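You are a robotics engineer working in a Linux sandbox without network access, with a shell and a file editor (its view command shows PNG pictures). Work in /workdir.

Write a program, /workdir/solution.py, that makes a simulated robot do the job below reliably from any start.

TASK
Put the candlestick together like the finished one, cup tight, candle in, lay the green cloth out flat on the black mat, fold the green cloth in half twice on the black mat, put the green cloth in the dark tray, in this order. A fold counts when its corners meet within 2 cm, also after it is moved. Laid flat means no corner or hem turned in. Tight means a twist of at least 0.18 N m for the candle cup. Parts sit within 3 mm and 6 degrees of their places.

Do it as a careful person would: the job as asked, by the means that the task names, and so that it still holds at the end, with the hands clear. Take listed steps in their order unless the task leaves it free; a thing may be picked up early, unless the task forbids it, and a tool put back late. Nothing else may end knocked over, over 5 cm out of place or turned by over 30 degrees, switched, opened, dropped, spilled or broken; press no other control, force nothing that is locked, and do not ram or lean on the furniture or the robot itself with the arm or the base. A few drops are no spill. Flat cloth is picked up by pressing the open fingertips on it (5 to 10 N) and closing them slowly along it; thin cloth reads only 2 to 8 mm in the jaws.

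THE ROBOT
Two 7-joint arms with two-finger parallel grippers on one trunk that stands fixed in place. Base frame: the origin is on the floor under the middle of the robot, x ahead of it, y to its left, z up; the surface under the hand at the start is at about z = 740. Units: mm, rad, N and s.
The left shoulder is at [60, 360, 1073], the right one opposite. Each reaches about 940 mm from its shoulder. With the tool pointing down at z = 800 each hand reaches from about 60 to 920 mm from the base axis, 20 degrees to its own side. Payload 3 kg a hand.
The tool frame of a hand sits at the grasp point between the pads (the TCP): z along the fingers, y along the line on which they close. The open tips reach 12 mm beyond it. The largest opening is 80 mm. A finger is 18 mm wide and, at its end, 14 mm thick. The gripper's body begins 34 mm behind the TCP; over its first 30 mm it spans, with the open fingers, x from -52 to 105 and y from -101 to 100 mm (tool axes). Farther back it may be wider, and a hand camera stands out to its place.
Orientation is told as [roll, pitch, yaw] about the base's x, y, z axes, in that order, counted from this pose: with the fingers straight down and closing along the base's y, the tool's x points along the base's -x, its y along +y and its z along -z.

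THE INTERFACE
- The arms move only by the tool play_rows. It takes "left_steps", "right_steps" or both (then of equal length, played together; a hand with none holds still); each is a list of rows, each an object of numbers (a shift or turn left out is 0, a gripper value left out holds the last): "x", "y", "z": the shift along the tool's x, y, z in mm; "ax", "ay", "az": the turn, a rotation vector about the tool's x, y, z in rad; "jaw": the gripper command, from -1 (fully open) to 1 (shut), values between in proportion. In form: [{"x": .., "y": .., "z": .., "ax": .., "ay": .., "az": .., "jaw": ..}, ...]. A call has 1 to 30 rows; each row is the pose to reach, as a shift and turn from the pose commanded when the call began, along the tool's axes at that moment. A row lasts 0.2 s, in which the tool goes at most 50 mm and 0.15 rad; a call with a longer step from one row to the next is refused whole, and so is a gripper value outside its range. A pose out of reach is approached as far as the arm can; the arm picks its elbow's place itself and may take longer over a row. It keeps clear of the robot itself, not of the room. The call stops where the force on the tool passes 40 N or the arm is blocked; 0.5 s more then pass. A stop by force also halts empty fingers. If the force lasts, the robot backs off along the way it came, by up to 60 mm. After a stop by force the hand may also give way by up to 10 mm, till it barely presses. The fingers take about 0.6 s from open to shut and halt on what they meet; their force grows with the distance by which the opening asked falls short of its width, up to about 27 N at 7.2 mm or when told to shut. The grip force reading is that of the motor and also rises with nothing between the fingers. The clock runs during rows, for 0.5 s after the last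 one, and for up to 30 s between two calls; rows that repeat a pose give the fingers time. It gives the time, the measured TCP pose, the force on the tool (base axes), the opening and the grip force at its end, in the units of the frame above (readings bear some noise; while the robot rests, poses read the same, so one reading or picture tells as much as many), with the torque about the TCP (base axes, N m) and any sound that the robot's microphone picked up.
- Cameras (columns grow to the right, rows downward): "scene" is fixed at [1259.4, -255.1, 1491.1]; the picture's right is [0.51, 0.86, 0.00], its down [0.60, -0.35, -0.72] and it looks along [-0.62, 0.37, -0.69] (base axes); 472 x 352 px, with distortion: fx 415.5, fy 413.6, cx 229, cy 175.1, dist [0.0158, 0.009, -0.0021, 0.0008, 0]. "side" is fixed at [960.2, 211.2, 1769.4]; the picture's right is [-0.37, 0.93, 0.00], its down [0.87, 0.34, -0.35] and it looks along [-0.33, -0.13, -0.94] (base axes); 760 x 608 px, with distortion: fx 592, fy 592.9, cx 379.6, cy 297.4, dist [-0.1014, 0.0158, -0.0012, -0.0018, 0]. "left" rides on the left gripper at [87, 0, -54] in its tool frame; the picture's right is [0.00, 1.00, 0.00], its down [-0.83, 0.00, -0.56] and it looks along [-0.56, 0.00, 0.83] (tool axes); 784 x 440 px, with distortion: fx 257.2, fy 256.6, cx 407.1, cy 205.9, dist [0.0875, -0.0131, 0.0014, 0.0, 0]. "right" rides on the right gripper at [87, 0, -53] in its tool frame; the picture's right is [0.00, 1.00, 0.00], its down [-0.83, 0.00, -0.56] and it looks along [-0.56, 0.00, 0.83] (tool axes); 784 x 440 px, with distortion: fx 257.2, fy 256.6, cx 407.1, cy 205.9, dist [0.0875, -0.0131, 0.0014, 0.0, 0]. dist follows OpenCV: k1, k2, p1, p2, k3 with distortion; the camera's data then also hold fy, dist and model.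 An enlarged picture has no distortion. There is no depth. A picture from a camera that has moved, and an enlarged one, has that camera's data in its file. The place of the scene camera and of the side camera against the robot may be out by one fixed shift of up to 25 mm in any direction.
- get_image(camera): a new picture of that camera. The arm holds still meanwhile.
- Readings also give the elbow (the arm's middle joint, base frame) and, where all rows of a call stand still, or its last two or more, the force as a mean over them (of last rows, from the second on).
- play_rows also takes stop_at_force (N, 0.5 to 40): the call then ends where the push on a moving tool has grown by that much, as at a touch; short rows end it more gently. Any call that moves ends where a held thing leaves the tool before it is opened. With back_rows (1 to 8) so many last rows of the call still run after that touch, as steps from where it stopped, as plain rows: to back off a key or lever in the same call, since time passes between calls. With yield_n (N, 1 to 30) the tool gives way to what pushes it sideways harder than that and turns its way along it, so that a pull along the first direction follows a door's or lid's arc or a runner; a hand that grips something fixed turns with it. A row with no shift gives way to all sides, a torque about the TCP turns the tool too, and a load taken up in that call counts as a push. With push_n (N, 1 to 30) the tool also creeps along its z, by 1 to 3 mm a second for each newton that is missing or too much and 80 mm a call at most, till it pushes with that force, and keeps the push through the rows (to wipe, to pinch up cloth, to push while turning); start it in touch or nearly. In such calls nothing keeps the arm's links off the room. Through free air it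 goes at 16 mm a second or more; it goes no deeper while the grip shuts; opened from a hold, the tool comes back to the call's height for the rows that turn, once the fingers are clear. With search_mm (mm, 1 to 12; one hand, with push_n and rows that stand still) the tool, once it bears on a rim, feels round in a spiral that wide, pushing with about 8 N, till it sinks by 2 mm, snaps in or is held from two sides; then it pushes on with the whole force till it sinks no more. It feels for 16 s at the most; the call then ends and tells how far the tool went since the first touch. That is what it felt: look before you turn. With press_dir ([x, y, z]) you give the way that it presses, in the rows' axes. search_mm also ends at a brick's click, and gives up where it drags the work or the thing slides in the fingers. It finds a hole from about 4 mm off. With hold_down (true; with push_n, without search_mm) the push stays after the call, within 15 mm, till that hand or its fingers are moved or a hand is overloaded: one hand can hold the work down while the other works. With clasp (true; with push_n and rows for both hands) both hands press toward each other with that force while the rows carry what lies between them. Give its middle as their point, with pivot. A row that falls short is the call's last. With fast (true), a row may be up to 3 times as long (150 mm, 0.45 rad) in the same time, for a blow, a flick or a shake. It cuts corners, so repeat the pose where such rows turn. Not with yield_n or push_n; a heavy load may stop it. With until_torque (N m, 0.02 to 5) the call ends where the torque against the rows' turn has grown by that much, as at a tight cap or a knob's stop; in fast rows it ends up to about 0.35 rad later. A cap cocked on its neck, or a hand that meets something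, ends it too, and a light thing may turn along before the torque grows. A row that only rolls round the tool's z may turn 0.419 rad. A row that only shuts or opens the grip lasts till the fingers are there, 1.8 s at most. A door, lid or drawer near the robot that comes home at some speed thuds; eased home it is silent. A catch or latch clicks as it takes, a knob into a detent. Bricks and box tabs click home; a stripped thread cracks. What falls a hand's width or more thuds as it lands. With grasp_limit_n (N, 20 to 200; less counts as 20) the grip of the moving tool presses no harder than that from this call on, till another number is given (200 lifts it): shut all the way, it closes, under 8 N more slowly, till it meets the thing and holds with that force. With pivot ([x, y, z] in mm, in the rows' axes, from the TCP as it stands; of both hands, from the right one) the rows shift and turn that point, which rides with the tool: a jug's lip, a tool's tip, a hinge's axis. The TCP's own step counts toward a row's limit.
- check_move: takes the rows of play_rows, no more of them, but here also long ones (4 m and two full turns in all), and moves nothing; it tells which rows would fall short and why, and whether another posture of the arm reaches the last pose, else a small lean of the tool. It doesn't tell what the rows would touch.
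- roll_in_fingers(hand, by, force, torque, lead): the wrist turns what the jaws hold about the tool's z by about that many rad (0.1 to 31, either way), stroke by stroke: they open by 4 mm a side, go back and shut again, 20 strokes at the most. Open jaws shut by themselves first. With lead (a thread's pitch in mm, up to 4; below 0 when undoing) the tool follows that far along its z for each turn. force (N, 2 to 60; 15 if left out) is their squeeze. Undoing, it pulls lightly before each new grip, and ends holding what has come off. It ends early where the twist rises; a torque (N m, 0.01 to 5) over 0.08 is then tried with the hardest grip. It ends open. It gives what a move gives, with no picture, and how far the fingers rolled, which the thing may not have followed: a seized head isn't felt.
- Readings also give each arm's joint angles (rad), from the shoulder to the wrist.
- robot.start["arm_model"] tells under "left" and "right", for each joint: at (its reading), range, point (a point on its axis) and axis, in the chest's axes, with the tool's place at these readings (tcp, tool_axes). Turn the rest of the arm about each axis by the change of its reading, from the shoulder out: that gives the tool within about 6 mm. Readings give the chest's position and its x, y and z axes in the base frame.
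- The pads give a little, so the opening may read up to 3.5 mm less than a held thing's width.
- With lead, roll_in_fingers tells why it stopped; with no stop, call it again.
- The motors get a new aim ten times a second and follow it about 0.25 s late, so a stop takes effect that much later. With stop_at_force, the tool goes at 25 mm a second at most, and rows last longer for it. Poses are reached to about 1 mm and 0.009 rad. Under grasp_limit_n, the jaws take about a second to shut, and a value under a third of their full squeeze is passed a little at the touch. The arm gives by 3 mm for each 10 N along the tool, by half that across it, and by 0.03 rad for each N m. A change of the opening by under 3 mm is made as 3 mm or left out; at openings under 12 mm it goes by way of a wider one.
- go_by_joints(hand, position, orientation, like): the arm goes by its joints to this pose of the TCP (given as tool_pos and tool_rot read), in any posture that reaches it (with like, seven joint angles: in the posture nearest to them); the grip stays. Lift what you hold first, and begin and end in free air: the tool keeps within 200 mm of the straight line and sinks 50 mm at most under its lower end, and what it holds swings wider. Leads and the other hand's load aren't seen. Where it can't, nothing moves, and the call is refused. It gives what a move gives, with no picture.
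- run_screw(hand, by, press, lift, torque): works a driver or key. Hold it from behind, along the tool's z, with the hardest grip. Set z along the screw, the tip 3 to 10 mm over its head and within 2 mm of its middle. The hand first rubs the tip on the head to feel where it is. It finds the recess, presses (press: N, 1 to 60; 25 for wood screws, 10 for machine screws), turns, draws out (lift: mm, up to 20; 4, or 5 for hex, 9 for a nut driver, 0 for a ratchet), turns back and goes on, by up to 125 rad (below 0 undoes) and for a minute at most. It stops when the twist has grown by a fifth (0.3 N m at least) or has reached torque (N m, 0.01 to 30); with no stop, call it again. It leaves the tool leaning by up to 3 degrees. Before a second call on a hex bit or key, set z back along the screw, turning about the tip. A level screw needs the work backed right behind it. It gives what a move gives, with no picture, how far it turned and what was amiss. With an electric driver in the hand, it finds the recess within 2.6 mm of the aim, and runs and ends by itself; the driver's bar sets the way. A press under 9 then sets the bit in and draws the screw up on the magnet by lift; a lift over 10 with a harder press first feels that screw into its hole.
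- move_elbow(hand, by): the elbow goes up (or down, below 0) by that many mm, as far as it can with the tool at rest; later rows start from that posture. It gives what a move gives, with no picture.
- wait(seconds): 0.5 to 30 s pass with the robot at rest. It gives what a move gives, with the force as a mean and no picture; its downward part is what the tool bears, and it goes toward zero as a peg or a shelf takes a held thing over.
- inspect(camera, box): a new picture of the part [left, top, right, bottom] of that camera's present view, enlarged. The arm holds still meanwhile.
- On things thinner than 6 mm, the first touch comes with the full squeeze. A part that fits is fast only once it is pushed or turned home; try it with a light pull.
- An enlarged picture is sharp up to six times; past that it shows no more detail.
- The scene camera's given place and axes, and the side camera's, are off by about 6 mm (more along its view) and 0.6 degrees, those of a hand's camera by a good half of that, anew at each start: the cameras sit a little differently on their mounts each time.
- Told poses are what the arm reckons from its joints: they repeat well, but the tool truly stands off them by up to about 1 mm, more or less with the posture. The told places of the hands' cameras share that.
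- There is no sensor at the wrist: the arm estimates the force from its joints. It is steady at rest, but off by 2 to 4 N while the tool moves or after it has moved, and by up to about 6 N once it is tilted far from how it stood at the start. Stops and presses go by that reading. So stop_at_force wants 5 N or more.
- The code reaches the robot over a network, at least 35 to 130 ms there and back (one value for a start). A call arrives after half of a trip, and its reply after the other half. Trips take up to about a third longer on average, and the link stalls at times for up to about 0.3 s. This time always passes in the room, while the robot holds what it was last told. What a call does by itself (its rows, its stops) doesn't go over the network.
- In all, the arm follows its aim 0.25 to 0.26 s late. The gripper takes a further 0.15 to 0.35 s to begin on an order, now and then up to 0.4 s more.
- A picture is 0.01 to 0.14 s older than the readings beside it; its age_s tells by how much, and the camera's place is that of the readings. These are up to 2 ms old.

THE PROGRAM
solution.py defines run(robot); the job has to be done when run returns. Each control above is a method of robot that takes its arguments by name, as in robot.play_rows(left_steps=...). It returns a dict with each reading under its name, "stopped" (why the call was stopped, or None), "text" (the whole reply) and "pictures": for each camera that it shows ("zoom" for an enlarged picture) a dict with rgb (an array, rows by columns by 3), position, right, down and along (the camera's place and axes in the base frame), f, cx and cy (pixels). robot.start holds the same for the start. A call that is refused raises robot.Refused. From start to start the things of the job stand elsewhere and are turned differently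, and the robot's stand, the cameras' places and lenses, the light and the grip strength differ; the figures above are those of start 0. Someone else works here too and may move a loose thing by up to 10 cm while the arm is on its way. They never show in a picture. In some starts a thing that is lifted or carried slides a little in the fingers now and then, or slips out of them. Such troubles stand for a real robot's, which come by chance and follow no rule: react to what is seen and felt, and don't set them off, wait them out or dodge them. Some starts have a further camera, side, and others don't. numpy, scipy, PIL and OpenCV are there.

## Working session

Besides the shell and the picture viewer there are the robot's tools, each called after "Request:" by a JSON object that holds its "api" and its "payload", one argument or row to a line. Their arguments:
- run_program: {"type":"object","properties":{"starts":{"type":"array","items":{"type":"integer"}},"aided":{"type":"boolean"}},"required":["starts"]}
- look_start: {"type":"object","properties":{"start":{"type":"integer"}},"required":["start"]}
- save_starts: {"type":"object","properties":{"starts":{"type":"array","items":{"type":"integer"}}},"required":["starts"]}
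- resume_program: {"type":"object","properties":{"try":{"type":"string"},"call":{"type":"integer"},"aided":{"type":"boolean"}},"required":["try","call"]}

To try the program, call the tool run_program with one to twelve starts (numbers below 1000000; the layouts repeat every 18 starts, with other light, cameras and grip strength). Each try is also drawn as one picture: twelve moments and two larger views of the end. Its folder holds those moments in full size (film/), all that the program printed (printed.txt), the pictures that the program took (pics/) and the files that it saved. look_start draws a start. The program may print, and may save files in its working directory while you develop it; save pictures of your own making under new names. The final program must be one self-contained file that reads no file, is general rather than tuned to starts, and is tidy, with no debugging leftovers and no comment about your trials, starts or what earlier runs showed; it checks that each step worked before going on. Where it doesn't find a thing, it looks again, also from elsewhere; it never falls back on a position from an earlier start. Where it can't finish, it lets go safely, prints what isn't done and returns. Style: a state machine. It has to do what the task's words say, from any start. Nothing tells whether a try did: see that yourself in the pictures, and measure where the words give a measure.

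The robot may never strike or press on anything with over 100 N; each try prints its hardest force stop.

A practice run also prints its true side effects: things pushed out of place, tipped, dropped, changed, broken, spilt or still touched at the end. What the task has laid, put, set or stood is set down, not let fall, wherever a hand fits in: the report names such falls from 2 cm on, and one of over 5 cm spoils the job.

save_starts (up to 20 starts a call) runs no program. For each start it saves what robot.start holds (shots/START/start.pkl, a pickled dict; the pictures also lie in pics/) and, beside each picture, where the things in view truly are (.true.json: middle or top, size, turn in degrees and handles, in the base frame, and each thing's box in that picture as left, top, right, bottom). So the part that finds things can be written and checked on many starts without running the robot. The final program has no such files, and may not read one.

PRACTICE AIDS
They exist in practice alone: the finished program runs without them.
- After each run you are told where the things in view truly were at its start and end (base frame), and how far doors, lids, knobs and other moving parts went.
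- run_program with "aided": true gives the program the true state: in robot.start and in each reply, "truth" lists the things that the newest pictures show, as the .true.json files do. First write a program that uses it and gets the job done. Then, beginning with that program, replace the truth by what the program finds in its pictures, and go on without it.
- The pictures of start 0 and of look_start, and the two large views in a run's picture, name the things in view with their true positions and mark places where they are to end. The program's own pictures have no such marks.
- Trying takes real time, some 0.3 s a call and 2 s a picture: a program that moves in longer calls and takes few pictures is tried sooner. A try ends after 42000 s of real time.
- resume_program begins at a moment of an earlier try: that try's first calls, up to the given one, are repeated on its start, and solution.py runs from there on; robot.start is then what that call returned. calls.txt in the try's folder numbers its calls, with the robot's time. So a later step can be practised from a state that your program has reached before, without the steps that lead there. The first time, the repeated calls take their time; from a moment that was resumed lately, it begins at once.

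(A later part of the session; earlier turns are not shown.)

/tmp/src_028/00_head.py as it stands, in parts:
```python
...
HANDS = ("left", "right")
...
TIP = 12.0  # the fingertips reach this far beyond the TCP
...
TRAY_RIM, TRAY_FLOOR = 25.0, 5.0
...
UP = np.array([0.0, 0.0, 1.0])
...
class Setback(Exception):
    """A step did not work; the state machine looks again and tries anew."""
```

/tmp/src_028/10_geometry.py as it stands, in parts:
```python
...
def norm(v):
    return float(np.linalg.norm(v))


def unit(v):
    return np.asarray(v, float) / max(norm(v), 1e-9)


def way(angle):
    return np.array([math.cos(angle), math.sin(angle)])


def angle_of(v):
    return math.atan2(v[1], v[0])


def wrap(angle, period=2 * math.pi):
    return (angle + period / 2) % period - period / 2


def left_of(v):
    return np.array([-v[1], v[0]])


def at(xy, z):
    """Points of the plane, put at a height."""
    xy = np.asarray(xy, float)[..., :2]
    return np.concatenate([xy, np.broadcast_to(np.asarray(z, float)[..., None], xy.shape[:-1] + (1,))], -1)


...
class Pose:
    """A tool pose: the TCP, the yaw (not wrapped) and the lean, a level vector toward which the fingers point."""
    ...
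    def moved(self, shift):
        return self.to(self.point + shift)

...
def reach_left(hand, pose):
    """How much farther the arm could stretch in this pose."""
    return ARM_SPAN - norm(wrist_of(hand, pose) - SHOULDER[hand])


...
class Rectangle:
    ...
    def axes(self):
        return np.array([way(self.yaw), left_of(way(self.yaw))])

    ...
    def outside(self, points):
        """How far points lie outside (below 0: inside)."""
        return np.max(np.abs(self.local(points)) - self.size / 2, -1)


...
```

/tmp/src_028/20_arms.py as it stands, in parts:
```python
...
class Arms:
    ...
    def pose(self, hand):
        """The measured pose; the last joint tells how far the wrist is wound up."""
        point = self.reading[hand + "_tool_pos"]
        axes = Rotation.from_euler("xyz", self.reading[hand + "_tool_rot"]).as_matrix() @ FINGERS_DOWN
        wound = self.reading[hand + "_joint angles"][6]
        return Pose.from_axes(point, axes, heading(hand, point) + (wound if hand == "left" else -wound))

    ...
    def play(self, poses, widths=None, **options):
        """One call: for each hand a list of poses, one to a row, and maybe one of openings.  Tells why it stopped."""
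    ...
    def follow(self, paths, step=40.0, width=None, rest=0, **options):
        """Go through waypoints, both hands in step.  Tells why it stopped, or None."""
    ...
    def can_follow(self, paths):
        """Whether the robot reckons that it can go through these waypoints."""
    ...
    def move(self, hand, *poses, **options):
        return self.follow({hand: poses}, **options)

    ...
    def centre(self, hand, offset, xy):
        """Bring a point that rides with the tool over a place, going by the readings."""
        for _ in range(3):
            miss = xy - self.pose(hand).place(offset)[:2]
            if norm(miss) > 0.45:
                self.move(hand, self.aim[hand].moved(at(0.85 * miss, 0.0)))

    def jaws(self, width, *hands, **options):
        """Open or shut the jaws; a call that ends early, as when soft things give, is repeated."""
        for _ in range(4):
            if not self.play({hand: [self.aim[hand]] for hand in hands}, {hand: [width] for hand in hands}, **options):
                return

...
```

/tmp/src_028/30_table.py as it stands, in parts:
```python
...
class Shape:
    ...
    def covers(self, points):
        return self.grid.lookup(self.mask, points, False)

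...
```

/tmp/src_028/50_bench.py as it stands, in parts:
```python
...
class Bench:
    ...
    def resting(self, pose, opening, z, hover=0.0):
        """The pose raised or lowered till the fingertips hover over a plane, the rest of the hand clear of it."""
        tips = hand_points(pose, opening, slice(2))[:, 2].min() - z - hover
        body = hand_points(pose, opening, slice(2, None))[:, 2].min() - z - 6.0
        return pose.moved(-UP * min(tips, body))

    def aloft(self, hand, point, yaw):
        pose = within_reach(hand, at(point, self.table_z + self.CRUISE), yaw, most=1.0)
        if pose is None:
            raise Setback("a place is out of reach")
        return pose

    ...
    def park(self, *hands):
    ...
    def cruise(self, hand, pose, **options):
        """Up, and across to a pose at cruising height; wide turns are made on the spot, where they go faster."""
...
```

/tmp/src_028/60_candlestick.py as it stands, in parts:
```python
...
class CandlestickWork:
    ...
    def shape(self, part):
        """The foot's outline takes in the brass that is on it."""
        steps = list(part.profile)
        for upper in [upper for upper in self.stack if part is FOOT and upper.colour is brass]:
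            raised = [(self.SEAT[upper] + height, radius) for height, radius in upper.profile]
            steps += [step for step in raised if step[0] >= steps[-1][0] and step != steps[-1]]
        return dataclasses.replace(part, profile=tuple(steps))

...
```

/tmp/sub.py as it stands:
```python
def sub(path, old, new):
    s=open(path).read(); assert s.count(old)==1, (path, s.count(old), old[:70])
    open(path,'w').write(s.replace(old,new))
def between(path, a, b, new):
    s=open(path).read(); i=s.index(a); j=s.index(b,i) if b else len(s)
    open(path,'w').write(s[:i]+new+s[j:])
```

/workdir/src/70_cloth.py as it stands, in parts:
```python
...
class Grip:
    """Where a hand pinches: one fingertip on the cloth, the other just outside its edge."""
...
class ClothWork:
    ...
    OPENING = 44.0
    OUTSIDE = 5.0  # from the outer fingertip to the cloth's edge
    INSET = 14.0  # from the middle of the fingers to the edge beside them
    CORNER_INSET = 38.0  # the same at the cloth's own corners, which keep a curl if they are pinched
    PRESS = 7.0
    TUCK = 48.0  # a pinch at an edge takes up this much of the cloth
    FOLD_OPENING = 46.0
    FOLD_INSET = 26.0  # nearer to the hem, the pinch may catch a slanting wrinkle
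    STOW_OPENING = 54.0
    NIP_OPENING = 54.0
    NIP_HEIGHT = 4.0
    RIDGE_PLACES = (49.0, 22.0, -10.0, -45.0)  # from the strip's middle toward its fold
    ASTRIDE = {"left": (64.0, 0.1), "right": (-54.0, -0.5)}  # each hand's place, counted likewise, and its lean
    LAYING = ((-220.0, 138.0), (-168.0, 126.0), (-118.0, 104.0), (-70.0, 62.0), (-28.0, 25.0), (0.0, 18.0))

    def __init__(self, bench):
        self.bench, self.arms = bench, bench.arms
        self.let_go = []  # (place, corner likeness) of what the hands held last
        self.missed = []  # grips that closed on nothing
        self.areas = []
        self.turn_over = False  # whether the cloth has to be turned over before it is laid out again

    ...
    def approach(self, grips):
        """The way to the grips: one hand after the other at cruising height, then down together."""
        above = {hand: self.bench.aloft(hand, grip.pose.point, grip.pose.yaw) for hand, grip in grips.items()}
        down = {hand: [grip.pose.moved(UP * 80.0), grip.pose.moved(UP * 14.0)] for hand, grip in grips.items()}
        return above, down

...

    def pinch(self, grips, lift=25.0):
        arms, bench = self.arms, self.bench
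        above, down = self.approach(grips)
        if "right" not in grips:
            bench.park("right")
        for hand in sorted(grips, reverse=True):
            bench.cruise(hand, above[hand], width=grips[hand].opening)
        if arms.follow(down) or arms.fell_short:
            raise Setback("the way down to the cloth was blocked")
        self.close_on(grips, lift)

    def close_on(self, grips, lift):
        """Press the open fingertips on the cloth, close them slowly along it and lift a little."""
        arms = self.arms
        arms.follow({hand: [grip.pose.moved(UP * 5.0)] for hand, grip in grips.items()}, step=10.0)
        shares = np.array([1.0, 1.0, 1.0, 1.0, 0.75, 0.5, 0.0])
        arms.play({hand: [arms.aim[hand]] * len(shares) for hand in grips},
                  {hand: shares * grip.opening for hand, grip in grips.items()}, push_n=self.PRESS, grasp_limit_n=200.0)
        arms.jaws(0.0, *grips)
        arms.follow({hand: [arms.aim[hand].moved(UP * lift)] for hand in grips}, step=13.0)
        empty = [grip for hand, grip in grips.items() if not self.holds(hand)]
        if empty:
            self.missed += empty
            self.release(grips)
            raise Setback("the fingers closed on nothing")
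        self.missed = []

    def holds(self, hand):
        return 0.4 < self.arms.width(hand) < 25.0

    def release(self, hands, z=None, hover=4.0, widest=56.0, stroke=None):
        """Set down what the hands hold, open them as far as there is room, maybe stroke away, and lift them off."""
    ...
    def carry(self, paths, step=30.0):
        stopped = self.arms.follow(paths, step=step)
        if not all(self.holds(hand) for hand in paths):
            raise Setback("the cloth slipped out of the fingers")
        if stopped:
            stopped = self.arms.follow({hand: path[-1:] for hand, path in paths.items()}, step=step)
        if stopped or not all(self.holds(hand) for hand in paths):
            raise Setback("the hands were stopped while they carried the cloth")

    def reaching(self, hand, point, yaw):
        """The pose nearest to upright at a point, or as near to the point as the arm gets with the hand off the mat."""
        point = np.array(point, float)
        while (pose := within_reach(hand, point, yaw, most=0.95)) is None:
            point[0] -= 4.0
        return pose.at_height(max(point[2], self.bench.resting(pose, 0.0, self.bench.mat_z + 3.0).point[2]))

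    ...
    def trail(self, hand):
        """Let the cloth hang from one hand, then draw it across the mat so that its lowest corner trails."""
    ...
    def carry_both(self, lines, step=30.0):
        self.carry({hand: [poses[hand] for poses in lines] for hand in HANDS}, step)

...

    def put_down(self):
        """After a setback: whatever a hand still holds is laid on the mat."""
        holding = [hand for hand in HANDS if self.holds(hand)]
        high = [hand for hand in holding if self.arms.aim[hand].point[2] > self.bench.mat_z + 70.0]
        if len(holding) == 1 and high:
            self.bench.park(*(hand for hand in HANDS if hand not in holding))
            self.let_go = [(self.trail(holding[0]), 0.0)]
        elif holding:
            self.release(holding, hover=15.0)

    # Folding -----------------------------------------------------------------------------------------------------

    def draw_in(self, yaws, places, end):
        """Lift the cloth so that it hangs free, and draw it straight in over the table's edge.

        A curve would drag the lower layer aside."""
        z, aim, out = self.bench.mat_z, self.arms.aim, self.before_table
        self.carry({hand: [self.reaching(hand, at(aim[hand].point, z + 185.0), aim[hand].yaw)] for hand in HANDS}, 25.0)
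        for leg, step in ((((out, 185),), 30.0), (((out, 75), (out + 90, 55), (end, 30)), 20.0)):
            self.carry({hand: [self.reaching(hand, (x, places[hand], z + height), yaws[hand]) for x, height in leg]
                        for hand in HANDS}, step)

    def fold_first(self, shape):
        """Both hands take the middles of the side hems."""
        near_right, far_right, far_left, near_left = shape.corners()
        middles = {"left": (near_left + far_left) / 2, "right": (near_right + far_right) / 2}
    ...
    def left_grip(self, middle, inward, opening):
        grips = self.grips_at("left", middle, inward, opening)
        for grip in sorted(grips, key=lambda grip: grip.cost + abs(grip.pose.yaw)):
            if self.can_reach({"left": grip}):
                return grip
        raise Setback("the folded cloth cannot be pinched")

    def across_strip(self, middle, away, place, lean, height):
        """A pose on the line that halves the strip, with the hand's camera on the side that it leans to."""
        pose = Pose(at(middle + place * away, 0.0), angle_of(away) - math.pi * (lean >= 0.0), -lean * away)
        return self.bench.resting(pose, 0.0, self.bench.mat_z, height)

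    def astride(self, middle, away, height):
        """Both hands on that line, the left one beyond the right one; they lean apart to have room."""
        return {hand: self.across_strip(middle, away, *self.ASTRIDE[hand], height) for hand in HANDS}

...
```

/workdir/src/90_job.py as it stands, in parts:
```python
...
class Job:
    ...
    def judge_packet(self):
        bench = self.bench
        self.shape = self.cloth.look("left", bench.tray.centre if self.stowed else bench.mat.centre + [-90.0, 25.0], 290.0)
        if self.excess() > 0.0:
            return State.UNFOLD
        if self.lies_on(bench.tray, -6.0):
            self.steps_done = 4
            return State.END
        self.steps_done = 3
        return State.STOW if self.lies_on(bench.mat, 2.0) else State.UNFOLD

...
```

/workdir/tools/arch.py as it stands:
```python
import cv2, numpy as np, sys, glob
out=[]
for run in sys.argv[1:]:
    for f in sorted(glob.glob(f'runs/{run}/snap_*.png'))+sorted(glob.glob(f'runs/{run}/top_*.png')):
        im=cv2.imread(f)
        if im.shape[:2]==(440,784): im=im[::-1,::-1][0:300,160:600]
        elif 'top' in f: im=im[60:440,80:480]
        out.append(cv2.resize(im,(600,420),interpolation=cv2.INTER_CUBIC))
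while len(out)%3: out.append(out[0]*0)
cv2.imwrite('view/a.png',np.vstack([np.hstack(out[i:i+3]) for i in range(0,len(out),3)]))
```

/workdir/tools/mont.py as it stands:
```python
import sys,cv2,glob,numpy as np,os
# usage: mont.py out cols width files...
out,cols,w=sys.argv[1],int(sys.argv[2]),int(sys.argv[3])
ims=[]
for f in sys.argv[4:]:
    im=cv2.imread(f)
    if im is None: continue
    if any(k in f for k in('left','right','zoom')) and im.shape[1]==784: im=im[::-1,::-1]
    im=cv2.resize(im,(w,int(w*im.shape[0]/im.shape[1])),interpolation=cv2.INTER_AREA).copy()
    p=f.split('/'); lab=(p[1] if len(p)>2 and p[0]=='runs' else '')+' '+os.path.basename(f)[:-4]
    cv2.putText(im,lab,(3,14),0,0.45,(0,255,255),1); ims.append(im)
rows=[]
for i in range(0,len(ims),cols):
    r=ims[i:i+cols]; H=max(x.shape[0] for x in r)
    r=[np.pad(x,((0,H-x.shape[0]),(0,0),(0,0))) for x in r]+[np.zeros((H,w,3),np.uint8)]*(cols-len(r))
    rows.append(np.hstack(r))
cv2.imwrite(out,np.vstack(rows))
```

Request:
{"api": "resume_program", "payload": {
  "try": "029_start41",
  "call": 85,
  "aided": true
}}

```text
start 41: the program ran to its end; ended at 268 s after 55 calls; force stops 0; side effects: none; picture: runs/044_start41/film.png
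truly, at the start (base frame, mm): candlestick foot middle [792.0, -161.0, 810.0], turned -88.0 degrees; brass ball middle [597.0, -129.0, 753.0], turned -91.0 degrees; brass stem middle [744.0, -265.0, 765.0], turned -63.0 degrees; brass collar middle [886.0, -165.0, 748.0], turned -97.0 degrees; drip pan middle [641.0, -238.0, 748.0], turned -123.0 degrees; red candle middle [935.0, -218.0, 790.0], turned -104.0 degrees; candle cup middle [819.0, -266.0, 758.0], turned -153.0 degrees; green cloth middle [759.0, 109.0, 764.0], its own corners [[753.0, 122.0, 743.0], [726.0, 14.0, 744.0], [723.0, 123.0, 762.0], [767.0, 234.0, 743.0]], 20% lying open; black mat top [760.0, 90.0, 742.0], turned -90.0 degrees; dark tray top [755.0, 400.0, 745.0], turned -90.0 degrees; mallet rest middle [700.0, -382.0, 768.0], turned -90.0 degrees; gong post middle [850.0, -382.0, 857.0], turned -90.0 degrees; mallet rest middle [700.0, -438.0, 768.0], turned -90.0 degrees; red crest middle [772.0, -410.0, 771.0], turned -90.0 degrees; gong post middle [850.0, -438.0, 857.0], turned -90.0 degrees; drilled parts block middle [775.0, -410.0, 751.0], turned -90.0 degrees
truly, at the end (base frame, mm): candlestick foot middle [611.0, -345.0, 810.0], turned -88.0 degrees; brass ball middle [597.0, -129.0, 753.0], turned -91.0 degrees; brass stem middle [744.0, -265.0, 765.0], turned -63.0 degrees; brass collar middle [886.0, -165.0, 748.0], turned -97.0 degrees; drip pan middle [641.0, -238.0, 748.0], turned -123.0 degrees; red candle middle [935.0, -218.0, 790.0], turned -104.0 degrees; candle cup middle [819.0, -266.0, 758.0], turned -153.0 degrees; green cloth middle [767.0, 384.0, 749.0], its own corners [[708.0, 305.0, 746.0], [723.0, 302.0, 746.0], [712.0, 301.0, 750.0], [710.0, 299.0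, 747.0]], 26% lying open; black mat top [760.0, 90.0, 742.0], turned -90.0 degrees; dark tray top [755.0, 400.0, 745.0], turned -90.0 degrees; dark tray middle [755.0, 400.0, 752.0], turned -90.0 degrees; mallet rest middle [700.0, -382.0, 768.0], turned -90.0 degrees; mallet rest middle [700.0, -438.0, 768.0], turned -90.0 degrees; folded blue t-shirt middle [728.0, 657.0, 771.0], turned -89.0 degrees; red crest middle [772.0, -410.0, 771.0], turned -90.0 degrees; gong post middle [850.0, -382.0, 857.0], turned -90.0 degrees
V {'fold': [10, 60, 110, 42, 3], 'side': 1, 'stow': 1}
arch D2 275 D3 275 [[643,-47,1],[644,-44,3],[638,228,2],[640,225,1]]
inset 110
shut 4.4 3.9 D2 236 D3 236 [[633,-24,1],[633,-12,2],[631,212,3],[634,211,1]]
span 109 0.38
out w4.1,3.9 D2 20 D3 21 [[501,48,51],[502,53,65],[484,44,58],[499,43,56]]
packet m8 D2 15 D3 15 [[635,56,1],[649,54,1],[636,49,5],[635,49,2]]
stow pinch 3.9 yaw -0.8 D2 15 D3 15 [[646,72,1],[660,70,1],[647,65,5],[646,66,2]]
tray m12 D2 15 D3 15 [[708,305,4],[723,302,4],[712,301,8],[710,299,5]]
```

```bash
cd /workdir; python tools/arch.py 044_start41; python tools/mont.py view/b.png 2 784 runs/044_start41/side_*.png
```

```text
(no output)
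```

View /workdir/view/a.png

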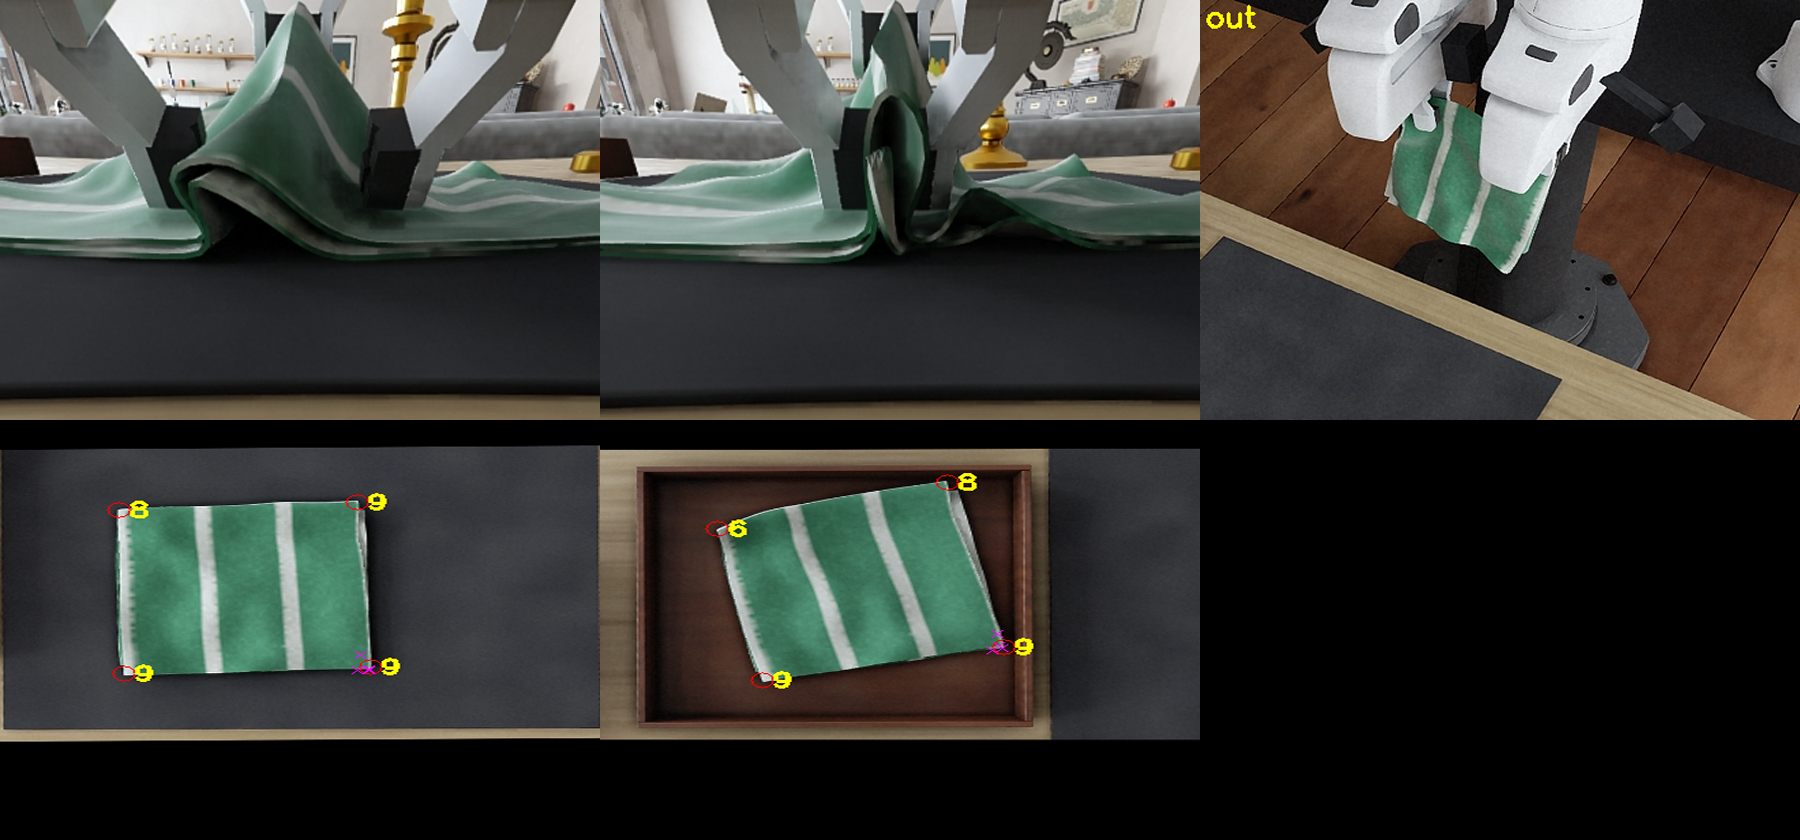

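View /workdir/view/b.png

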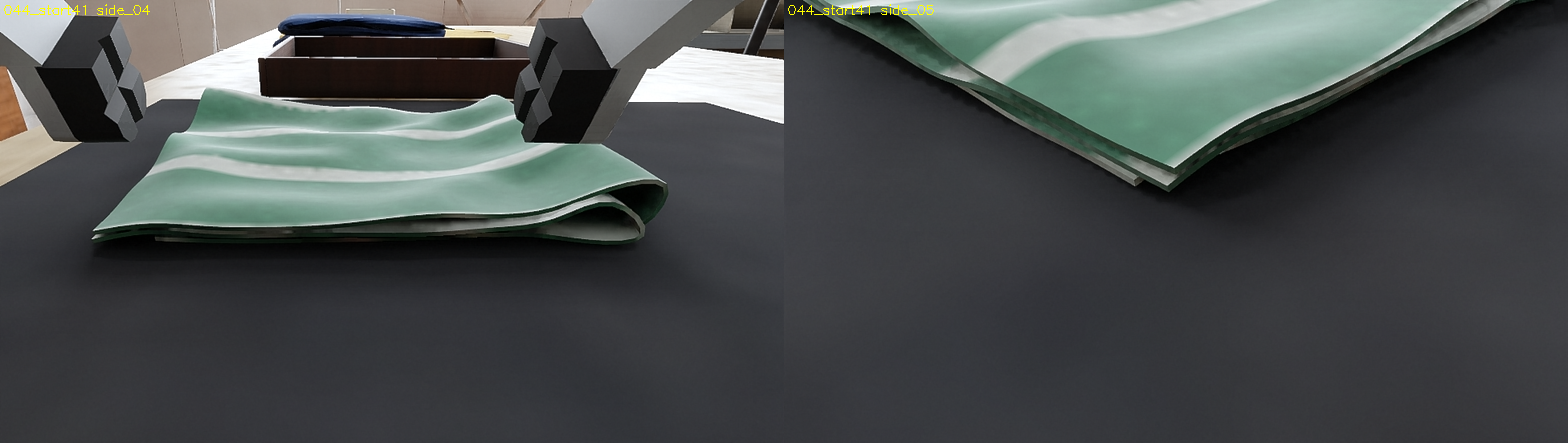

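```bash
cd /workdir; cp -r src /tmp/src_044; python - <<'EOF'
exec(open('/workdir/tools/sub.py').read())
p='src/70_cloth.py'
between(p,'    STOW_OPENING = 54.0','    def __init__(self, bench):','''    APEX_INSET = 10.0  # the apex is the middle of the first fold, where all layers are joined
    ARCH_HEIGHT = 58.0
    ARCH_INSET = 110.0
    ARCH_OPENING = 40.0
    ARCH_LEANS = (0.1, 0.52)  # one behind the other, the hands have to lean apart
    INTO_TRAY = (((-45.0, -80.0), 62.0, 0.9), ((-50.0, -10.0), 62.0, 0.7), ((-15.0, 35.0), 55.0, 0.3),
                 ((40.0, 62.0), 42.0, 0.0))  # the apex's place, height and turn

''')
sub(p,'''        if stopped or not all(self.holds(hand) for hand in paths):
            raise Setback("the hands were stopped while they carried the cloth")
''','''        astray = max(norm(self.arms.pose(hand).point - path[-1].point) for hand, path in paths.items())
        if stopped or astray > 20.0 or not all(self.holds(hand) for hand in paths):
            raise Setback("the hands were stopped while they carried the cloth")
''')
between(p,'    def put_down(self):','    # Folding ---','''    def put_down(self):
        """After a setback: whatever the hands still hold is brought over the mat and laid down there."""
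        arms, bench = self.arms, self.bench
        holding = [hand for hand in HANDS if self.holds(hand)]
        if holding:
            middle = np.mean([arms.aim[hand].point for hand in holding], 0)
            settled = middle[2] < bench.mat_z + 75.0 and bench.mat.outside(middle[:2]) < -40.0
            if len(holding) == 1 and not settled:
                self.draw_back(*(hand for hand in HANDS if hand not in holding))
                self.let_go = [(self.trail(holding[0]), 0.0)]
                return
            for goal in () if settled else (middle[:2], bench.mat.centre - [70.0, 0.0]):
                shift = at(goal, bench.mat_z + 200.0) - np.mean([arms.aim[hand].point for hand in holding], 0)
                self.carry({hand: [arms.aim[hand].moved(shift)] for hand in holding})
            self.release(holding, hover=15.0, widest=32.0)
        self.draw_back(*HANDS)

    def draw_back(self, *hands):
        """Park empty hands; a low right hand may be under the left arm, so it first moves out to its side."""
        bench, here = self.bench, self.arms.aim["right"]
        if "right" in hands and here.point[2] < bench.mat_z + 100.0 and abs(here.point[1] - bench.mat.centre[1]) < 60.0:
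            self.arms.move("right", here.moved([-40.0, 0.0, 45.0]), here.moved([-60.0, -130.0, 150.0]))
        bench.park(*hands)

''')
s=open(p).read(); s=s[:s.index('    def across_strip(')]
s+='''    def astride(self, middle, height, away, span=0.0, leans=ARCH_LEANS):
        """Both hands astride a line, the left one farther along it, with their cameras outward."""
        return {hand: Pose(at(middle + side * span / 2 * away, self.bench.mat_z + height),
                           angle_of(away) - math.pi * (side > 0), -side * lean * away)
                for hand, side, lean in zip(HANDS, (1, -1), leans)}

    def take_arch(self, apex, away):
        """On the strip's open side a pinch would raise the upper layer alone.  So the left hand lifts the apex till
        both layers arch, and the right hand, which waits low in front of the strip, nips the arch."""
        arms, bench = self.arms, self.bench
        waiting = self.astride(apex - 205.0 * away, 55.0, away)["right"]
        bench.park("left")
        bench.cruise("right", bench.aloft("right", waiting.point - [0.0, 150.0, 0.0], waiting.yaw), width=self.ARCH_OPENING)
        arms.move("right", waiting.moved([0.0, -110.0, 130.0]), waiting)
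        place = apex - self.APEX_INSET * away
        grip = Grip(Pose(at(place, bench.mat_z + TIP), angle_of(away) - math.pi), left_of(away), self.FOLD_OPENING, 0.0)
        self.go_to({"left": grip})
        self.close_on({"left": grip}, 12.0)
        self.carry({"left": [self.astride(place, self.ARCH_HEIGHT, away)["left"]]}, 12.0)
        ends = (bench.resting(self.astride(apex - (self.ARCH_INSET + more) * away, 0.0, away)["right"], 0.0, bench.mat_z, 3.0)
                for more in (0.0, 8.0, 16.0))
        end = next((end for end in ends if arms.can_follow({"right": [end.moved(UP * 38.0), end]})), None)
        if end is None or arms.move("right", end.moved(UP * 38.0), step=20.0) or arms.move("right", end, step=8.0):
            raise Setback("the way to the arch was blocked")
        self.nip("right", self.ARCH_OPENING)

    def nip(self, hand, opening):
        """Take a ridge that stands already, without rubbing on the upper layer."""
        shares = np.array([1.0, 0.66, 0.33, 0.0])
        self.arms.play({hand: [self.arms.aim[hand]] * len(shares)}, {hand: shares * opening})
        self.arms.jaws(0.0, hand)
        if not self.holds(hand):
            raise Setback("the fingers closed on nothing")

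    def fold_second(self, shape):
        """Both hands hold the strip up by its middle, turn a quarter round and draw it in over the table's edge."""
        arms, bench = self.arms, self.bench
        corners = np.array(shape.corners())
        middle, away = corners.mean(0), unit(corners[[1, 2]].sum(0) - corners[[0, 3]].sum(0))
        self.take_arch(middle + away * next(d for d in range(200) if not shape.covers(middle + d * away)), away)
        ridge = arms.aim["left"].point - arms.aim["right"].point
        middle, span = (arms.aim["right"].point + ridge / 2)[:2], norm(ridge) + 2.0
        level = np.array([0.0, self.ARCH_LEANS[1] - min(math.asin(ridge[2] / norm(ridge)), 0.3)])
        across, end = way(math.pi / 2), bench.mat.centre + [-10.0, 50.0]
        while reach_left("right", self.astride(end, 15.0, across, span, level)["right"]) < 8.0:
            end -= [1.0, 4.0]
        out = np.array([self.before_table, end[1]])
        self.carry_both([self.astride(middle, height, away, span) for height in (80.0, 180.0)], 20.0)
        turning = [self.astride(middle + share * (out - middle), 185.0, way(angle_of(away) * (1 - share) + share * math.pi / 2),
                                span, level + min(2.0 - 2.0 * share, 1.0) * (self.ARCH_LEANS - level))
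                   for share in (0.25, 0.5, 0.75, 1.0)]
        self.carry_both(turning, 25.0)
        stops = ((out, 75.0), (out + [90.0, 0.0], 55.0), (end, 32.0))
        self.carry_both([self.astride(place, height, across, span, level) for place, height in stops], 20.0)
        self.release(HANDS, hover=15.0, widest=32.0)

    def stow(self, shape):
        """The left hand takes the packet by its apex and draws it low over the rim; hanging, its layers would part."""
        bench, tray = self.bench, self.bench.tray
        free, _, apex, _ = shape.corners()
        inward, diagonal = unit(free - apex), unit(tray.axes.sum(0))
        grip = self.left_grip(apex + (self.OPENING / 2 - self.OUTSIDE) * inward, inward, self.OPENING)
        self.pinch({"left": grip}, 20.0)
        start, yaw = grip.pose.point[:2], grip.pose.yaw + wrap(angle_of(-diagonal) - angle_of(inward))
        stops = [(tray.place(place), height, turn) for place, height, turn in self.INTO_TRAY]
        if tray.outside(start) > 0.0:
            stops.insert(0, ((start + tray.place([-30.0, -110.0])) / 2, 50.0, 0.6))
        else:
            stops = stops[-1:]
        self.carry({"left": [self.reaching("left", at(place, bench.mat_z + height), yaw + turn)
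                             for place, height, turn in stops]}, 15.0)
        self.release(["left"], z=bench.table_z + TRAY_FLOOR, hover=16.0, widest=24.0, stroke=at(14.0 * diagonal, 10.0))
'''
open(p,'w').write(s)
between(p,'    def pinch(self, grips, lift=25.0):','    def close_on(','''    def pinch(self, grips, lift=25.0):
        if "right" not in grips:
            self.bench.park("right")
        self.go_to(grips)
        self.close_on(grips, lift)

    def go_to(self, grips):
        above, down = self.approach(grips)
        for hand in sorted(grips, reverse=True):
            self.bench.cruise(hand, above[hand], width=grips[hand].opening)
        if self.arms.follow(down) or self.arms.fell_short:
            raise Setback("the way down to the cloth was blocked")

''')
sub('src/90_job.py','bench.mat.centre + [-90.0, 25.0], 290.0)','bench.mat.centre + [-55.0, 20.0], 290.0)')
EOF
sed -n 1,130p src/10_geometry.py; cat tools/dry_job.py
```

```text
# ---------------------------------------------------------------------------------------------------------------
# Poses and cameras
# ---------------------------------------------------------------------------------------------------------------

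def norm(v):
    return float(np.linalg.norm(v))


def unit(v):
    return np.asarray(v, float) / max(norm(v), 1e-9)


def way(angle):
    return np.array([math.cos(angle), math.sin(angle)])


def angle_of(v):
    return math.atan2(v[1], v[0])


def wrap(angle, period=2 * math.pi):
    return (angle + period / 2) % period - period / 2


def left_of(v):
    return np.array([-v[1], v[0]])


def at(xy, z):
    """Points of the plane, put at a height."""
    xy = np.asarray(xy, float)[..., :2]
    return np.concatenate([xy, np.broadcast_to(np.asarray(z, float)[..., None], xy.shape[:-1] + (1,))], -1)


def lean_turn(lean):
    return Rotation.from_rotvec([lean[1], -lean[0], 0.0]).as_matrix()


class Pose:
    """A tool pose: the TCP, the yaw (not wrapped) and the lean, a level vector toward which the fingers point."""

    def __init__(self, point, yaw=0.0, lean=(0.0, 0.0)):
        self.point = np.array(point, float)
        self.yaw = float(yaw)
        self.lean = np.array(lean, float)
        self.axes = lean_turn(self.lean) @ Rotation.from_euler("z", self.yaw).as_matrix() @ FINGERS_DOWN

    @classmethod
    def from_axes(cls, point, axes, yaw_near):
        lean = unit(axes[:2, 2]) * math.atan2(norm(axes[:2, 2]), -axes[2, 2])
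        upright = lean_turn(lean).T @ axes @ FINGERS_DOWN
        return cls(point, yaw_near + wrap(angle_of(upright[:2, 0]) - yaw_near), lean)

    def to(self, point):
        return Pose(point, self.yaw, self.lean)

    def moved(self, shift):
        return self.to(self.point + shift)

    def at_height(self, z):
        return self.to(at(self.point, z))

    def turned(self, angle):
        return Pose(self.point, self.yaw + angle, self.lean)

    def swung(self, angle):
        """Turned about the vertical, lean and all."""
        return Pose(self.point, self.yaw + angle, norm(self.lean) * way(angle_of(self.lean) + angle))

    def blend(self, other, share):
        pairs = ((self.point, other.point), (self.yaw, other.yaw), (self.lean, other.lean))
        return Pose(*(a + share * (b - a) for a, b in pairs))

    def angle_to(self, other):
        return abs(other.yaw - self.yaw) + norm(other.lean - self.lean)

    def place(self, points):
        """Tool coordinates to base coordinates."""
        return self.point + np.asarray(points) @ self.axes.T


def heading(hand, point):
    return angle_of(np.asarray(point)[:2] - SHOULDER[hand][:2])


def wrist_of(hand, pose):
    along = pose.axes[:, 2]
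    back = pose.point - WRIST_BACK * along
    home = SHOULDER[hand] - back
    return back + WRIST_ASIDE * unit(home - (home @ along) * along)


def reach_left(hand, pose):
    """How much farther the arm could stretch in this pose."""
    return ARM_SPAN - norm(wrist_of(hand, pose) - SHOULDER[hand])


def yaw_allowed(hand, pose):
    low, high = YAW_RANGE[hand]
    return low <= pose.yaw - heading(hand, pose.point) <= high


def drawn_in(hand, pose, spare=4.0):
    """The pose, moved level toward the shoulder as far as the reach demands."""
    inward = at(-3.0 * way(heading(hand, pose.point)), 0.0)
    nearer = (pose.moved(count * inward) for count in range(100))
    return next((pose for pose in nearer if reach_left(hand, pose) >= spare), pose)


def within_reach(hand, point, yaw, spare=8.0, most=0.7):
    """The pose at this point that leans outward no more than the reach demands, or None."""
    for tilt in np.arange(0.0, most + 1e-6, 0.025):
        pose = Pose(point, yaw, tilt * way(heading(hand, point)))
        if reach_left(hand, pose) >= spare:
            return pose
    return None


class View:
    """A picture with the camera that took it."""

    def __init__(self, picture, camera):
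        self.camera = camera
        self.rgb = np.ascontiguousarray(picture["rgb"], np.uint8)
        self.told_position = np.array(picture["position"], float)
        told = np.array([picture["right"], picture["down"], picture["along"]], float).T
        self.told_axes = Rotation.from_matrix(told).as_matrix()
        self.focal = np.array([picture["f"], picture.get("fy", picture["f"])], float)
        self.middle = np.array([picture["cx"], picture["cy"]], float)
        self.dist = np.array(picture.get("dist", np.zeros(5)), float)
# whole job on the stand-in; the cloth is a drawn rectangle that jumps from step to step
exec(open('/workdir/tools/fake3.py').read())
for d in 'lib dbg stick1 full'.split(): exec(open(f'/workdir/dev/{d}.py').read())
import time
class Fake4(Fake3):
    clothy=False; V=0
    def put(s,x,y,a,b,t=0.03): s.rect=Rectangle(np.array([x,y+s.dy],float),np.array([a,b],float),t)
    def play_rows(s,**k):
        if not s.clothy: r=super().play_rows(**k)
        else:
            s.held=2.5; r=Fake.play_rows(s,**k); b=s.job.bench
            for h in HANDS:
                if h+'_steps' in k:
                    P=s.P[h]; w=r[h+'_width']; z=hand_points(P,w)[:,2].min()-742; room=b.room_for(h,P,w)
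                    if s.V or z<-1 or room<4: print('  ',h[0],P.point.round(),round(P.yaw,2),P.lean,'w',round(w),'low',round(z),'room',round(room))
        r['clock']=round(s.t,1); return r
    def render(s,h,box=None):
        c=super().render(h,box); v=View(c,h); im=c['rgb']; yy,xx=np.mgrid[:440,:784]; G=v.on_plane(np.c_[xx.ravel(),yy.ravel()],746.).reshape(440,784,3)
        m=s.rect.outside(G)<0; im[m]=(60,150,100); im[m&((s.rect.local(G)[...,0]+s.rect.size[0]/2)%48.7<9.5)]=(215,215,210); return c
for k in map(int,sys.argv[2:]):
    if os.path.exists('log.txt'): os.remove('log.txt')
    rng=np.random.default_rng(k); drops={} if k<18 else {p:rng.choice(p.falls) for p in rng.choice(np.array(PARTS[1:],object),2,replace=False)}
    r=Fake4(k%18,drops=drops,seed=k); r.V=int(sys.argv[1])>1; r.put(760,120,120,140,0.5); t=time.process_time()
    spy,job=watched(r); r.job=job; w=job.cloth; w.stretch=lambda *a:262.; seq=iter([(750,90,190,200,.3),(745,80,292,292)]*9); bad=[1]
    def after(name,then):
        f=getattr(w,name)
        def g(*a): r.clothy=True; print('CLOTH',name,round(r.t)); f(*a); then()
        setattr(w,name,g)
    after('open_further',lambda: r.put(*next(seq))); after('fold_first',lambda: r.put(686,85,150,296)); after('smooth',lambda:0)
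    after("fold_second",lambda: r.put(672,105,152,152)); after('stow',lambda: r.put(755,392,*((170,175) if bad and bad.pop() else (152,152))))
    sh=w.shake_out; w.shake_out=lambda s,tips:(sh(s,tips),tips or r.put(760,120,150,170,0.5))
    if int(sys.argv[1]):
        job.survey(); job.steps_done=1; r.clothy=True; r.at={p:b+[0,-900,0] for p,b in r.at.items()}; job.bench.standing={'foot':[(np.array([610,-390+r.dy]),46,26),(np.array([610,-390+r.dy]),27,246)]}
        job.survey=lambda:State.JUDGE_OPEN_CLOTH
    job.run(); os.rename('log.txt',f'log{k}.txt')
    print(k,job.steps_done,'sim',round(r.t),'calls',r.n,'cpu',round(time.process_time()-t),'site',r.at[FOOT][:2],[round(b[2]-740) for b in r.at.values()],{a:round(b) for a,b in r.worst.items() if b<12},flush=True)
```

```bash
cd /workdir; sed -n 130,215p src/10_geometry.py; sed -n 1,40p src/30_table.py; cat tools/meas.py tools/f1.py; ls runs/044_start41/pics | head -8
```

```text
        self.dist = np.array(picture.get("dist", np.zeros(5)), float)
        self.size = np.array(self.rgb.shape[1::-1])
        self.hidden = np.zeros(self.rgb.shape[:2], np.uint8)
        self.correct(np.zeros(6))

    def hsv(self):
        """Hue (degrees, red in the middle of -60 to 300), saturation and value of each pixel."""
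        smooth = cv2.GaussianBlur(self.rgb.astype(np.float32) / 255, (0, 0), 0.8)
        hue, saturation, value = cv2.split(cv2.cvtColor(smooth, cv2.COLOR_RGB2HSV))
        return (hue + 60) % 360 - 60, saturation, value

    def tint(self):
        """Green over red, blue over green and the green itself, each as a share of the table top's."""
        red, green, blue = cv2.split(cv2.GaussianBlur(self.rgb.astype(np.float32), (0, 0), 0.7) + 2.0)
        maps = green / red, blue / green, green
        wood = (np.abs(maps[0] - 0.86) < 0.1) & (np.abs(maps[1] - 0.76) < 0.14) & (red > 60)
        usual = [np.median(values[wood]) for values in maps] if wood.mean() > 0.05 else (0.86, 0.76, 120.0)
        return tuple(values / level for values, level in zip(maps, usual))

    def paint(self, mask, points, value=1):
        """Draw a convex solid into a mask of this picture."""
        pixels = self.project(points)
        pixels = pixels[pixels[:, 0] > -1e4]
        if len(pixels) > 2:
            cv2.fillConvexPoly(mask, cv2.convexHull(np.round(pixels * 16).astype(np.int32)), value, shift=4)
        return mask

    def correct(self, error):
        """Allow for the camera's seat on its mount: a shift and a turn, in the camera's axes."""
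        self.position = self.told_position + self.told_axes @ error[:3]
        self.axes = self.told_axes @ Rotation.from_rotvec(error[3:]).as_matrix()
        return self

    def project(self, points):
        """Pixels of points; those behind or far beside the camera land outside the picture."""
        local = (np.asarray(points, float) - self.position) @ self.axes
        depth = np.maximum(local[..., 2], 1e-3)
        x, y = local[..., 0] / depth, local[..., 1] / depth
        r2 = x * x + y * y
        k1, k2, p1, p2, k3 = self.dist
        gain = 1 + r2 * (k1 + r2 * (k2 + r2 * k3))
        bent = np.stack([x * gain + 2 * p1 * x * y + p2 * (r2 + 2 * x * x),
                         y * gain + p1 * (r2 + 2 * y * y) + 2 * p2 * x * y], -1)
        return np.where((r2 < 4.0)[..., None], bent * self.focal + self.middle, -1e4)

    def sees(self, points, border=2.0):
        """Which points lie in the picture and not behind a hand."""
        pixels = self.project(points)
        inside = np.all((pixels >= border) & (pixels <= self.size - 1 - border), -1)
        index = np.clip(pixels, 0, self.size - 1).astype(int)
        return inside & (self.hidden[index[..., 1], index[..., 0]] == 0)

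    def on_plane(self, pixels, z):
        """Where the rays through these pixels meet the level plane at z."""
        flat = (np.asarray(pixels, float).reshape(-1, 1, 2) - self.middle) / self.focal
        flat = cv2.undistortPoints(flat, np.eye(3), self.dist).reshape(-1, 2)
        rays = at(flat, 1.0) @ self.axes.T
        return self.position + rays * ((z - self.position[2]) / np.minimum(rays[:, 2], -1e-3))[:, None]

    def sample(self, points, image=None):
        """The picture's values (or those of a map made from it) at a 2-D array of points."""
        pixels = self.project(points).astype(np.float32)
        image = self.rgb if image is None else np.asarray(image, np.float32)
        return cv2.remap(image, pixels[..., 0], pixels[..., 1], cv2.INTER_LINEAR)


class Grid:
    """A patch of the table as an array: rows along x, columns along y."""

    def __init__(self, low, high, cell):
        self.low, self.cell = np.array(low, float), cell
        steps = [np.arange(a, b, cell) for a, b in zip(low, high)]
        self.xy = np.stack(np.meshgrid(*steps, indexing="ij"), -1)
        self.shape = self.xy.shape[:2]

    def lookup(self, array, points, outside=0):
        index = np.round((np.asarray(points)[..., :2] - self.low) / self.cell).astype(int)
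        inside = np.all((index >= 0) & (index < self.shape), -1)
        index = np.clip(index, 0, np.array(self.shape) - 1)
        return np.where(inside, array[index[..., 0], index[..., 1]], outside)

    def outline(self, mask):
        """The points round the largest patch of a mask, anticlockwise from above."""
        contours, _ = cv2.findContours(mask.astype(np.uint8), cv2.RETR_EXTERNAL, cv2.CHAIN_APPROX_NONE)
# ---------------------------------------------------------------------------------------------------------------
# Seeing the table: colours, the mat, the tray and the cloth
# ---------------------------------------------------------------------------------------------------------------

def green(view):
    hue, saturation, value = view.hsv
    return (hue > 100) & (hue < 178) & (saturation > 0.2) & (saturation * value > 0.03)


def black(view):
    _, saturation, value = view.hsv
    return (saturation * value < 0.06) & (value < 0.36)


def brown(view):
    green_share, blue_share, _ = view.tint
    return closed((green_share < 1.0) & (blue_share > 1.15 * green_share), 2)


def disc(radius):
    size = 2 * int(round(radius)) + 1
    return cv2.getStructuringElement(cv2.MORPH_ELLIPSE, (size, size))


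def opened(mask, radius):
    return cv2.morphologyEx(mask.astype(np.uint8), cv2.MORPH_OPEN, disc(radius)) > 0


def closed(mask, radius):
    return cv2.morphologyEx(mask.astype(np.uint8), cv2.MORPH_CLOSE, disc(radius)) > 0


def grown(mask, radius):
    return cv2.dilate(mask.astype(np.uint8), disc(radius)) > 0


def patches(mask):
    """The connected patches of a mask, largest first."""
    count, labels, stats, _ = cv2.connectedComponentsWithStats(mask.astype(np.uint8))
    return [labels == k for k in sorted(range(1, count), key=lambda k: -stats[k, cv2.CC_STAT_AREA])[:40]]
import sys,glob,json,itertools,numpy as np
np.set_printoptions(suppress=True,precision=0,linewidth=200)
def load(run):
    out={}
    for d in sorted(glob.glob(f'/workdir/runs/{run}_start*'),key=lambda d:int(d.split('start')[-1])):
        ev=[]
        for l in open(d+'/log.txt'):
            if l.startswith('MEAS'): m=json.loads(l[5:]); m['dir']=d; ev.append(m)
            elif l.startswith('SETBACK'): ev.append(l.strip())
        out[int(d.split('start')[-1])]=ev
    return out
def D(c,n=3): return max(np.linalg.norm((a-b)[:n]) for a,b in itertools.combinations(c,2))
def pairs(c):
    o=np.argsort(c[:,1]); return c[o[0]]-c[o[1]],c[o[2]]-c[o[3]]
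def brief(m):
    if isinstance(m,str): return '!'+m.split()[1][:6]+':'+m.split()[4][:5]
    c=np.array(m['corners'] or np.zeros((4,3))); l=m['label'][:2] if not m['label'].startswith('fold') else 'F'+str(m['folds'])
    if m['folds']==0:
        s=np.linalg.norm(c-np.roll(c,-1,0),axis=1).min()
        return f"{l}{(m['open'] or 0)*100:.0f}"+(f"(m{m['misfit']:.0f} s{s:.0f})" if (m['open'] or 0)>0.9 else '')
    if m['folds']==1: a,b=pairs(c); return f"[{l} m{m['misfit']:.0f} {np.linalg.norm(a):.0f},{np.linalg.norm(b):.0f}]"
    return f"<{l} m{m['misfit']:.0f} D{D(c,2):.0f}/{D(c):.0f}>"
if __name__=='__main__':
    for k,ev in load(sys.argv[1]).items():
        ev=[e for e in ev if not isinstance(e,str) or e.split()[1] in('spread','smooth','fold_first','fold_second','stow','unfold','put_cloth_down') or 'judge' in e]
        if ev: print(k,' '.join(map(brief,ev)).replace(' un','\n     un'))
def residuals(c):
    """each true corner's distance from the square fitted to the best three"""
    I=np.array([[-1,-1],[1,-1],[1,1],[-1,1.]])*146; best=None
    for S in (I,I[::-1]):
        for drop in range(4):
            k=[i for i in range(4) if i!=drop]; a=S[k]-S[k].mean(0); b=c[k,:2]-c[k,:2].mean(0)
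            th=np.arctan2((a[:,0]*b[:,1]-a[:,1]*b[:,0]).sum(),(a*b).sum()); R=np.array([[np.cos(th),-np.sin(th)],[np.sin(th),np.cos(th)]])
            r=np.linalg.norm((S-S[k].mean(0))@R.T+c[k,:2].mean(0)-c[:,:2],axis=1)
            if best is None or r[k].sum()<best[0]: best=(r[k].sum(),r)
    return best[1]
def by_place(m):
    """(corner number, residual, height, gap) for NR FR FL NL"""
    c=np.array(m['corners']); r=residuals(c); out=[]
    for p,g in zip(m['pts'],m['gaps']):
        i=int(np.argmin(np.linalg.norm(c[:,:2]-p,axis=1))); out.append((i,r[i],c[i,2]-742,g))
    return out
import sys,glob,json,numpy as np
np.set_printoptions(suppress=True,precision=0,linewidth=220)
for run in sys.argv[1:]:
  for d in sorted(glob.glob(f'/workdir/runs/{run}_start*'),key=lambda d:int(d.split('start')[-1])):
    last=None; cur=None; V=''
    for l in open(d+'/log.txt'):
        if l.startswith('V '): V=l[2:].strip()
        if l.startswith('MEAS'):
            m=json.loads(l[5:])
            if cur is not None and m['folds']==1 and m['corners']:
                c=np.array(m['corners']); 
                for h,(n,f,s) in cur.items(): print(s,'final',(c[f]-c[n]),f"{np.linalg.norm(c[f]-c[n]):.0f}")
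                cur=None
            last=m
        if l.startswith('PEEK'):
            m=json.loads(l[5:])
            if m['label']=='rst close_on' and m['corners'] and last['corners']:
                c0=np.array(last['corners']); c1=np.array(m['corners']); o=np.argsort(c0[:,1]); cur={}
                for h,ix in (('right',o[:2]),('left',o[2:])):
                    n,f=sorted(ix,key=lambda i:c0[i,0]); u=(c0[f]-c0[n])[:2]; L=np.linalg.norm(u); u/=L; p=np.array(m['hands'][h][:2])
                    mid=(c0[f]+c0[n])[:2]/2
                    cur[h]=(n,f,f"{d.split('start')[-1]} #{m['n']:2d} {h[0]} L{L:.0f} off{(p-mid)@u:5.1f} in{abs((p-mid)@[-u[1],u[0]]):3.0f} w{m['hands'][h][3]:4.1f} draw near{(c1[n]-c0[n])[:2]@u:4.0f} far{-(c1[f]-c0[f])[:2]@u:4.0f} z0 {c0[n,2]-742:2.0f} {c0[f,2]-742:2.0f}")
110_zoom.json
110_zoom.png
112_left.json
112_left.png
113_right.json
113_right.png
114_left.json
114_left.png
```

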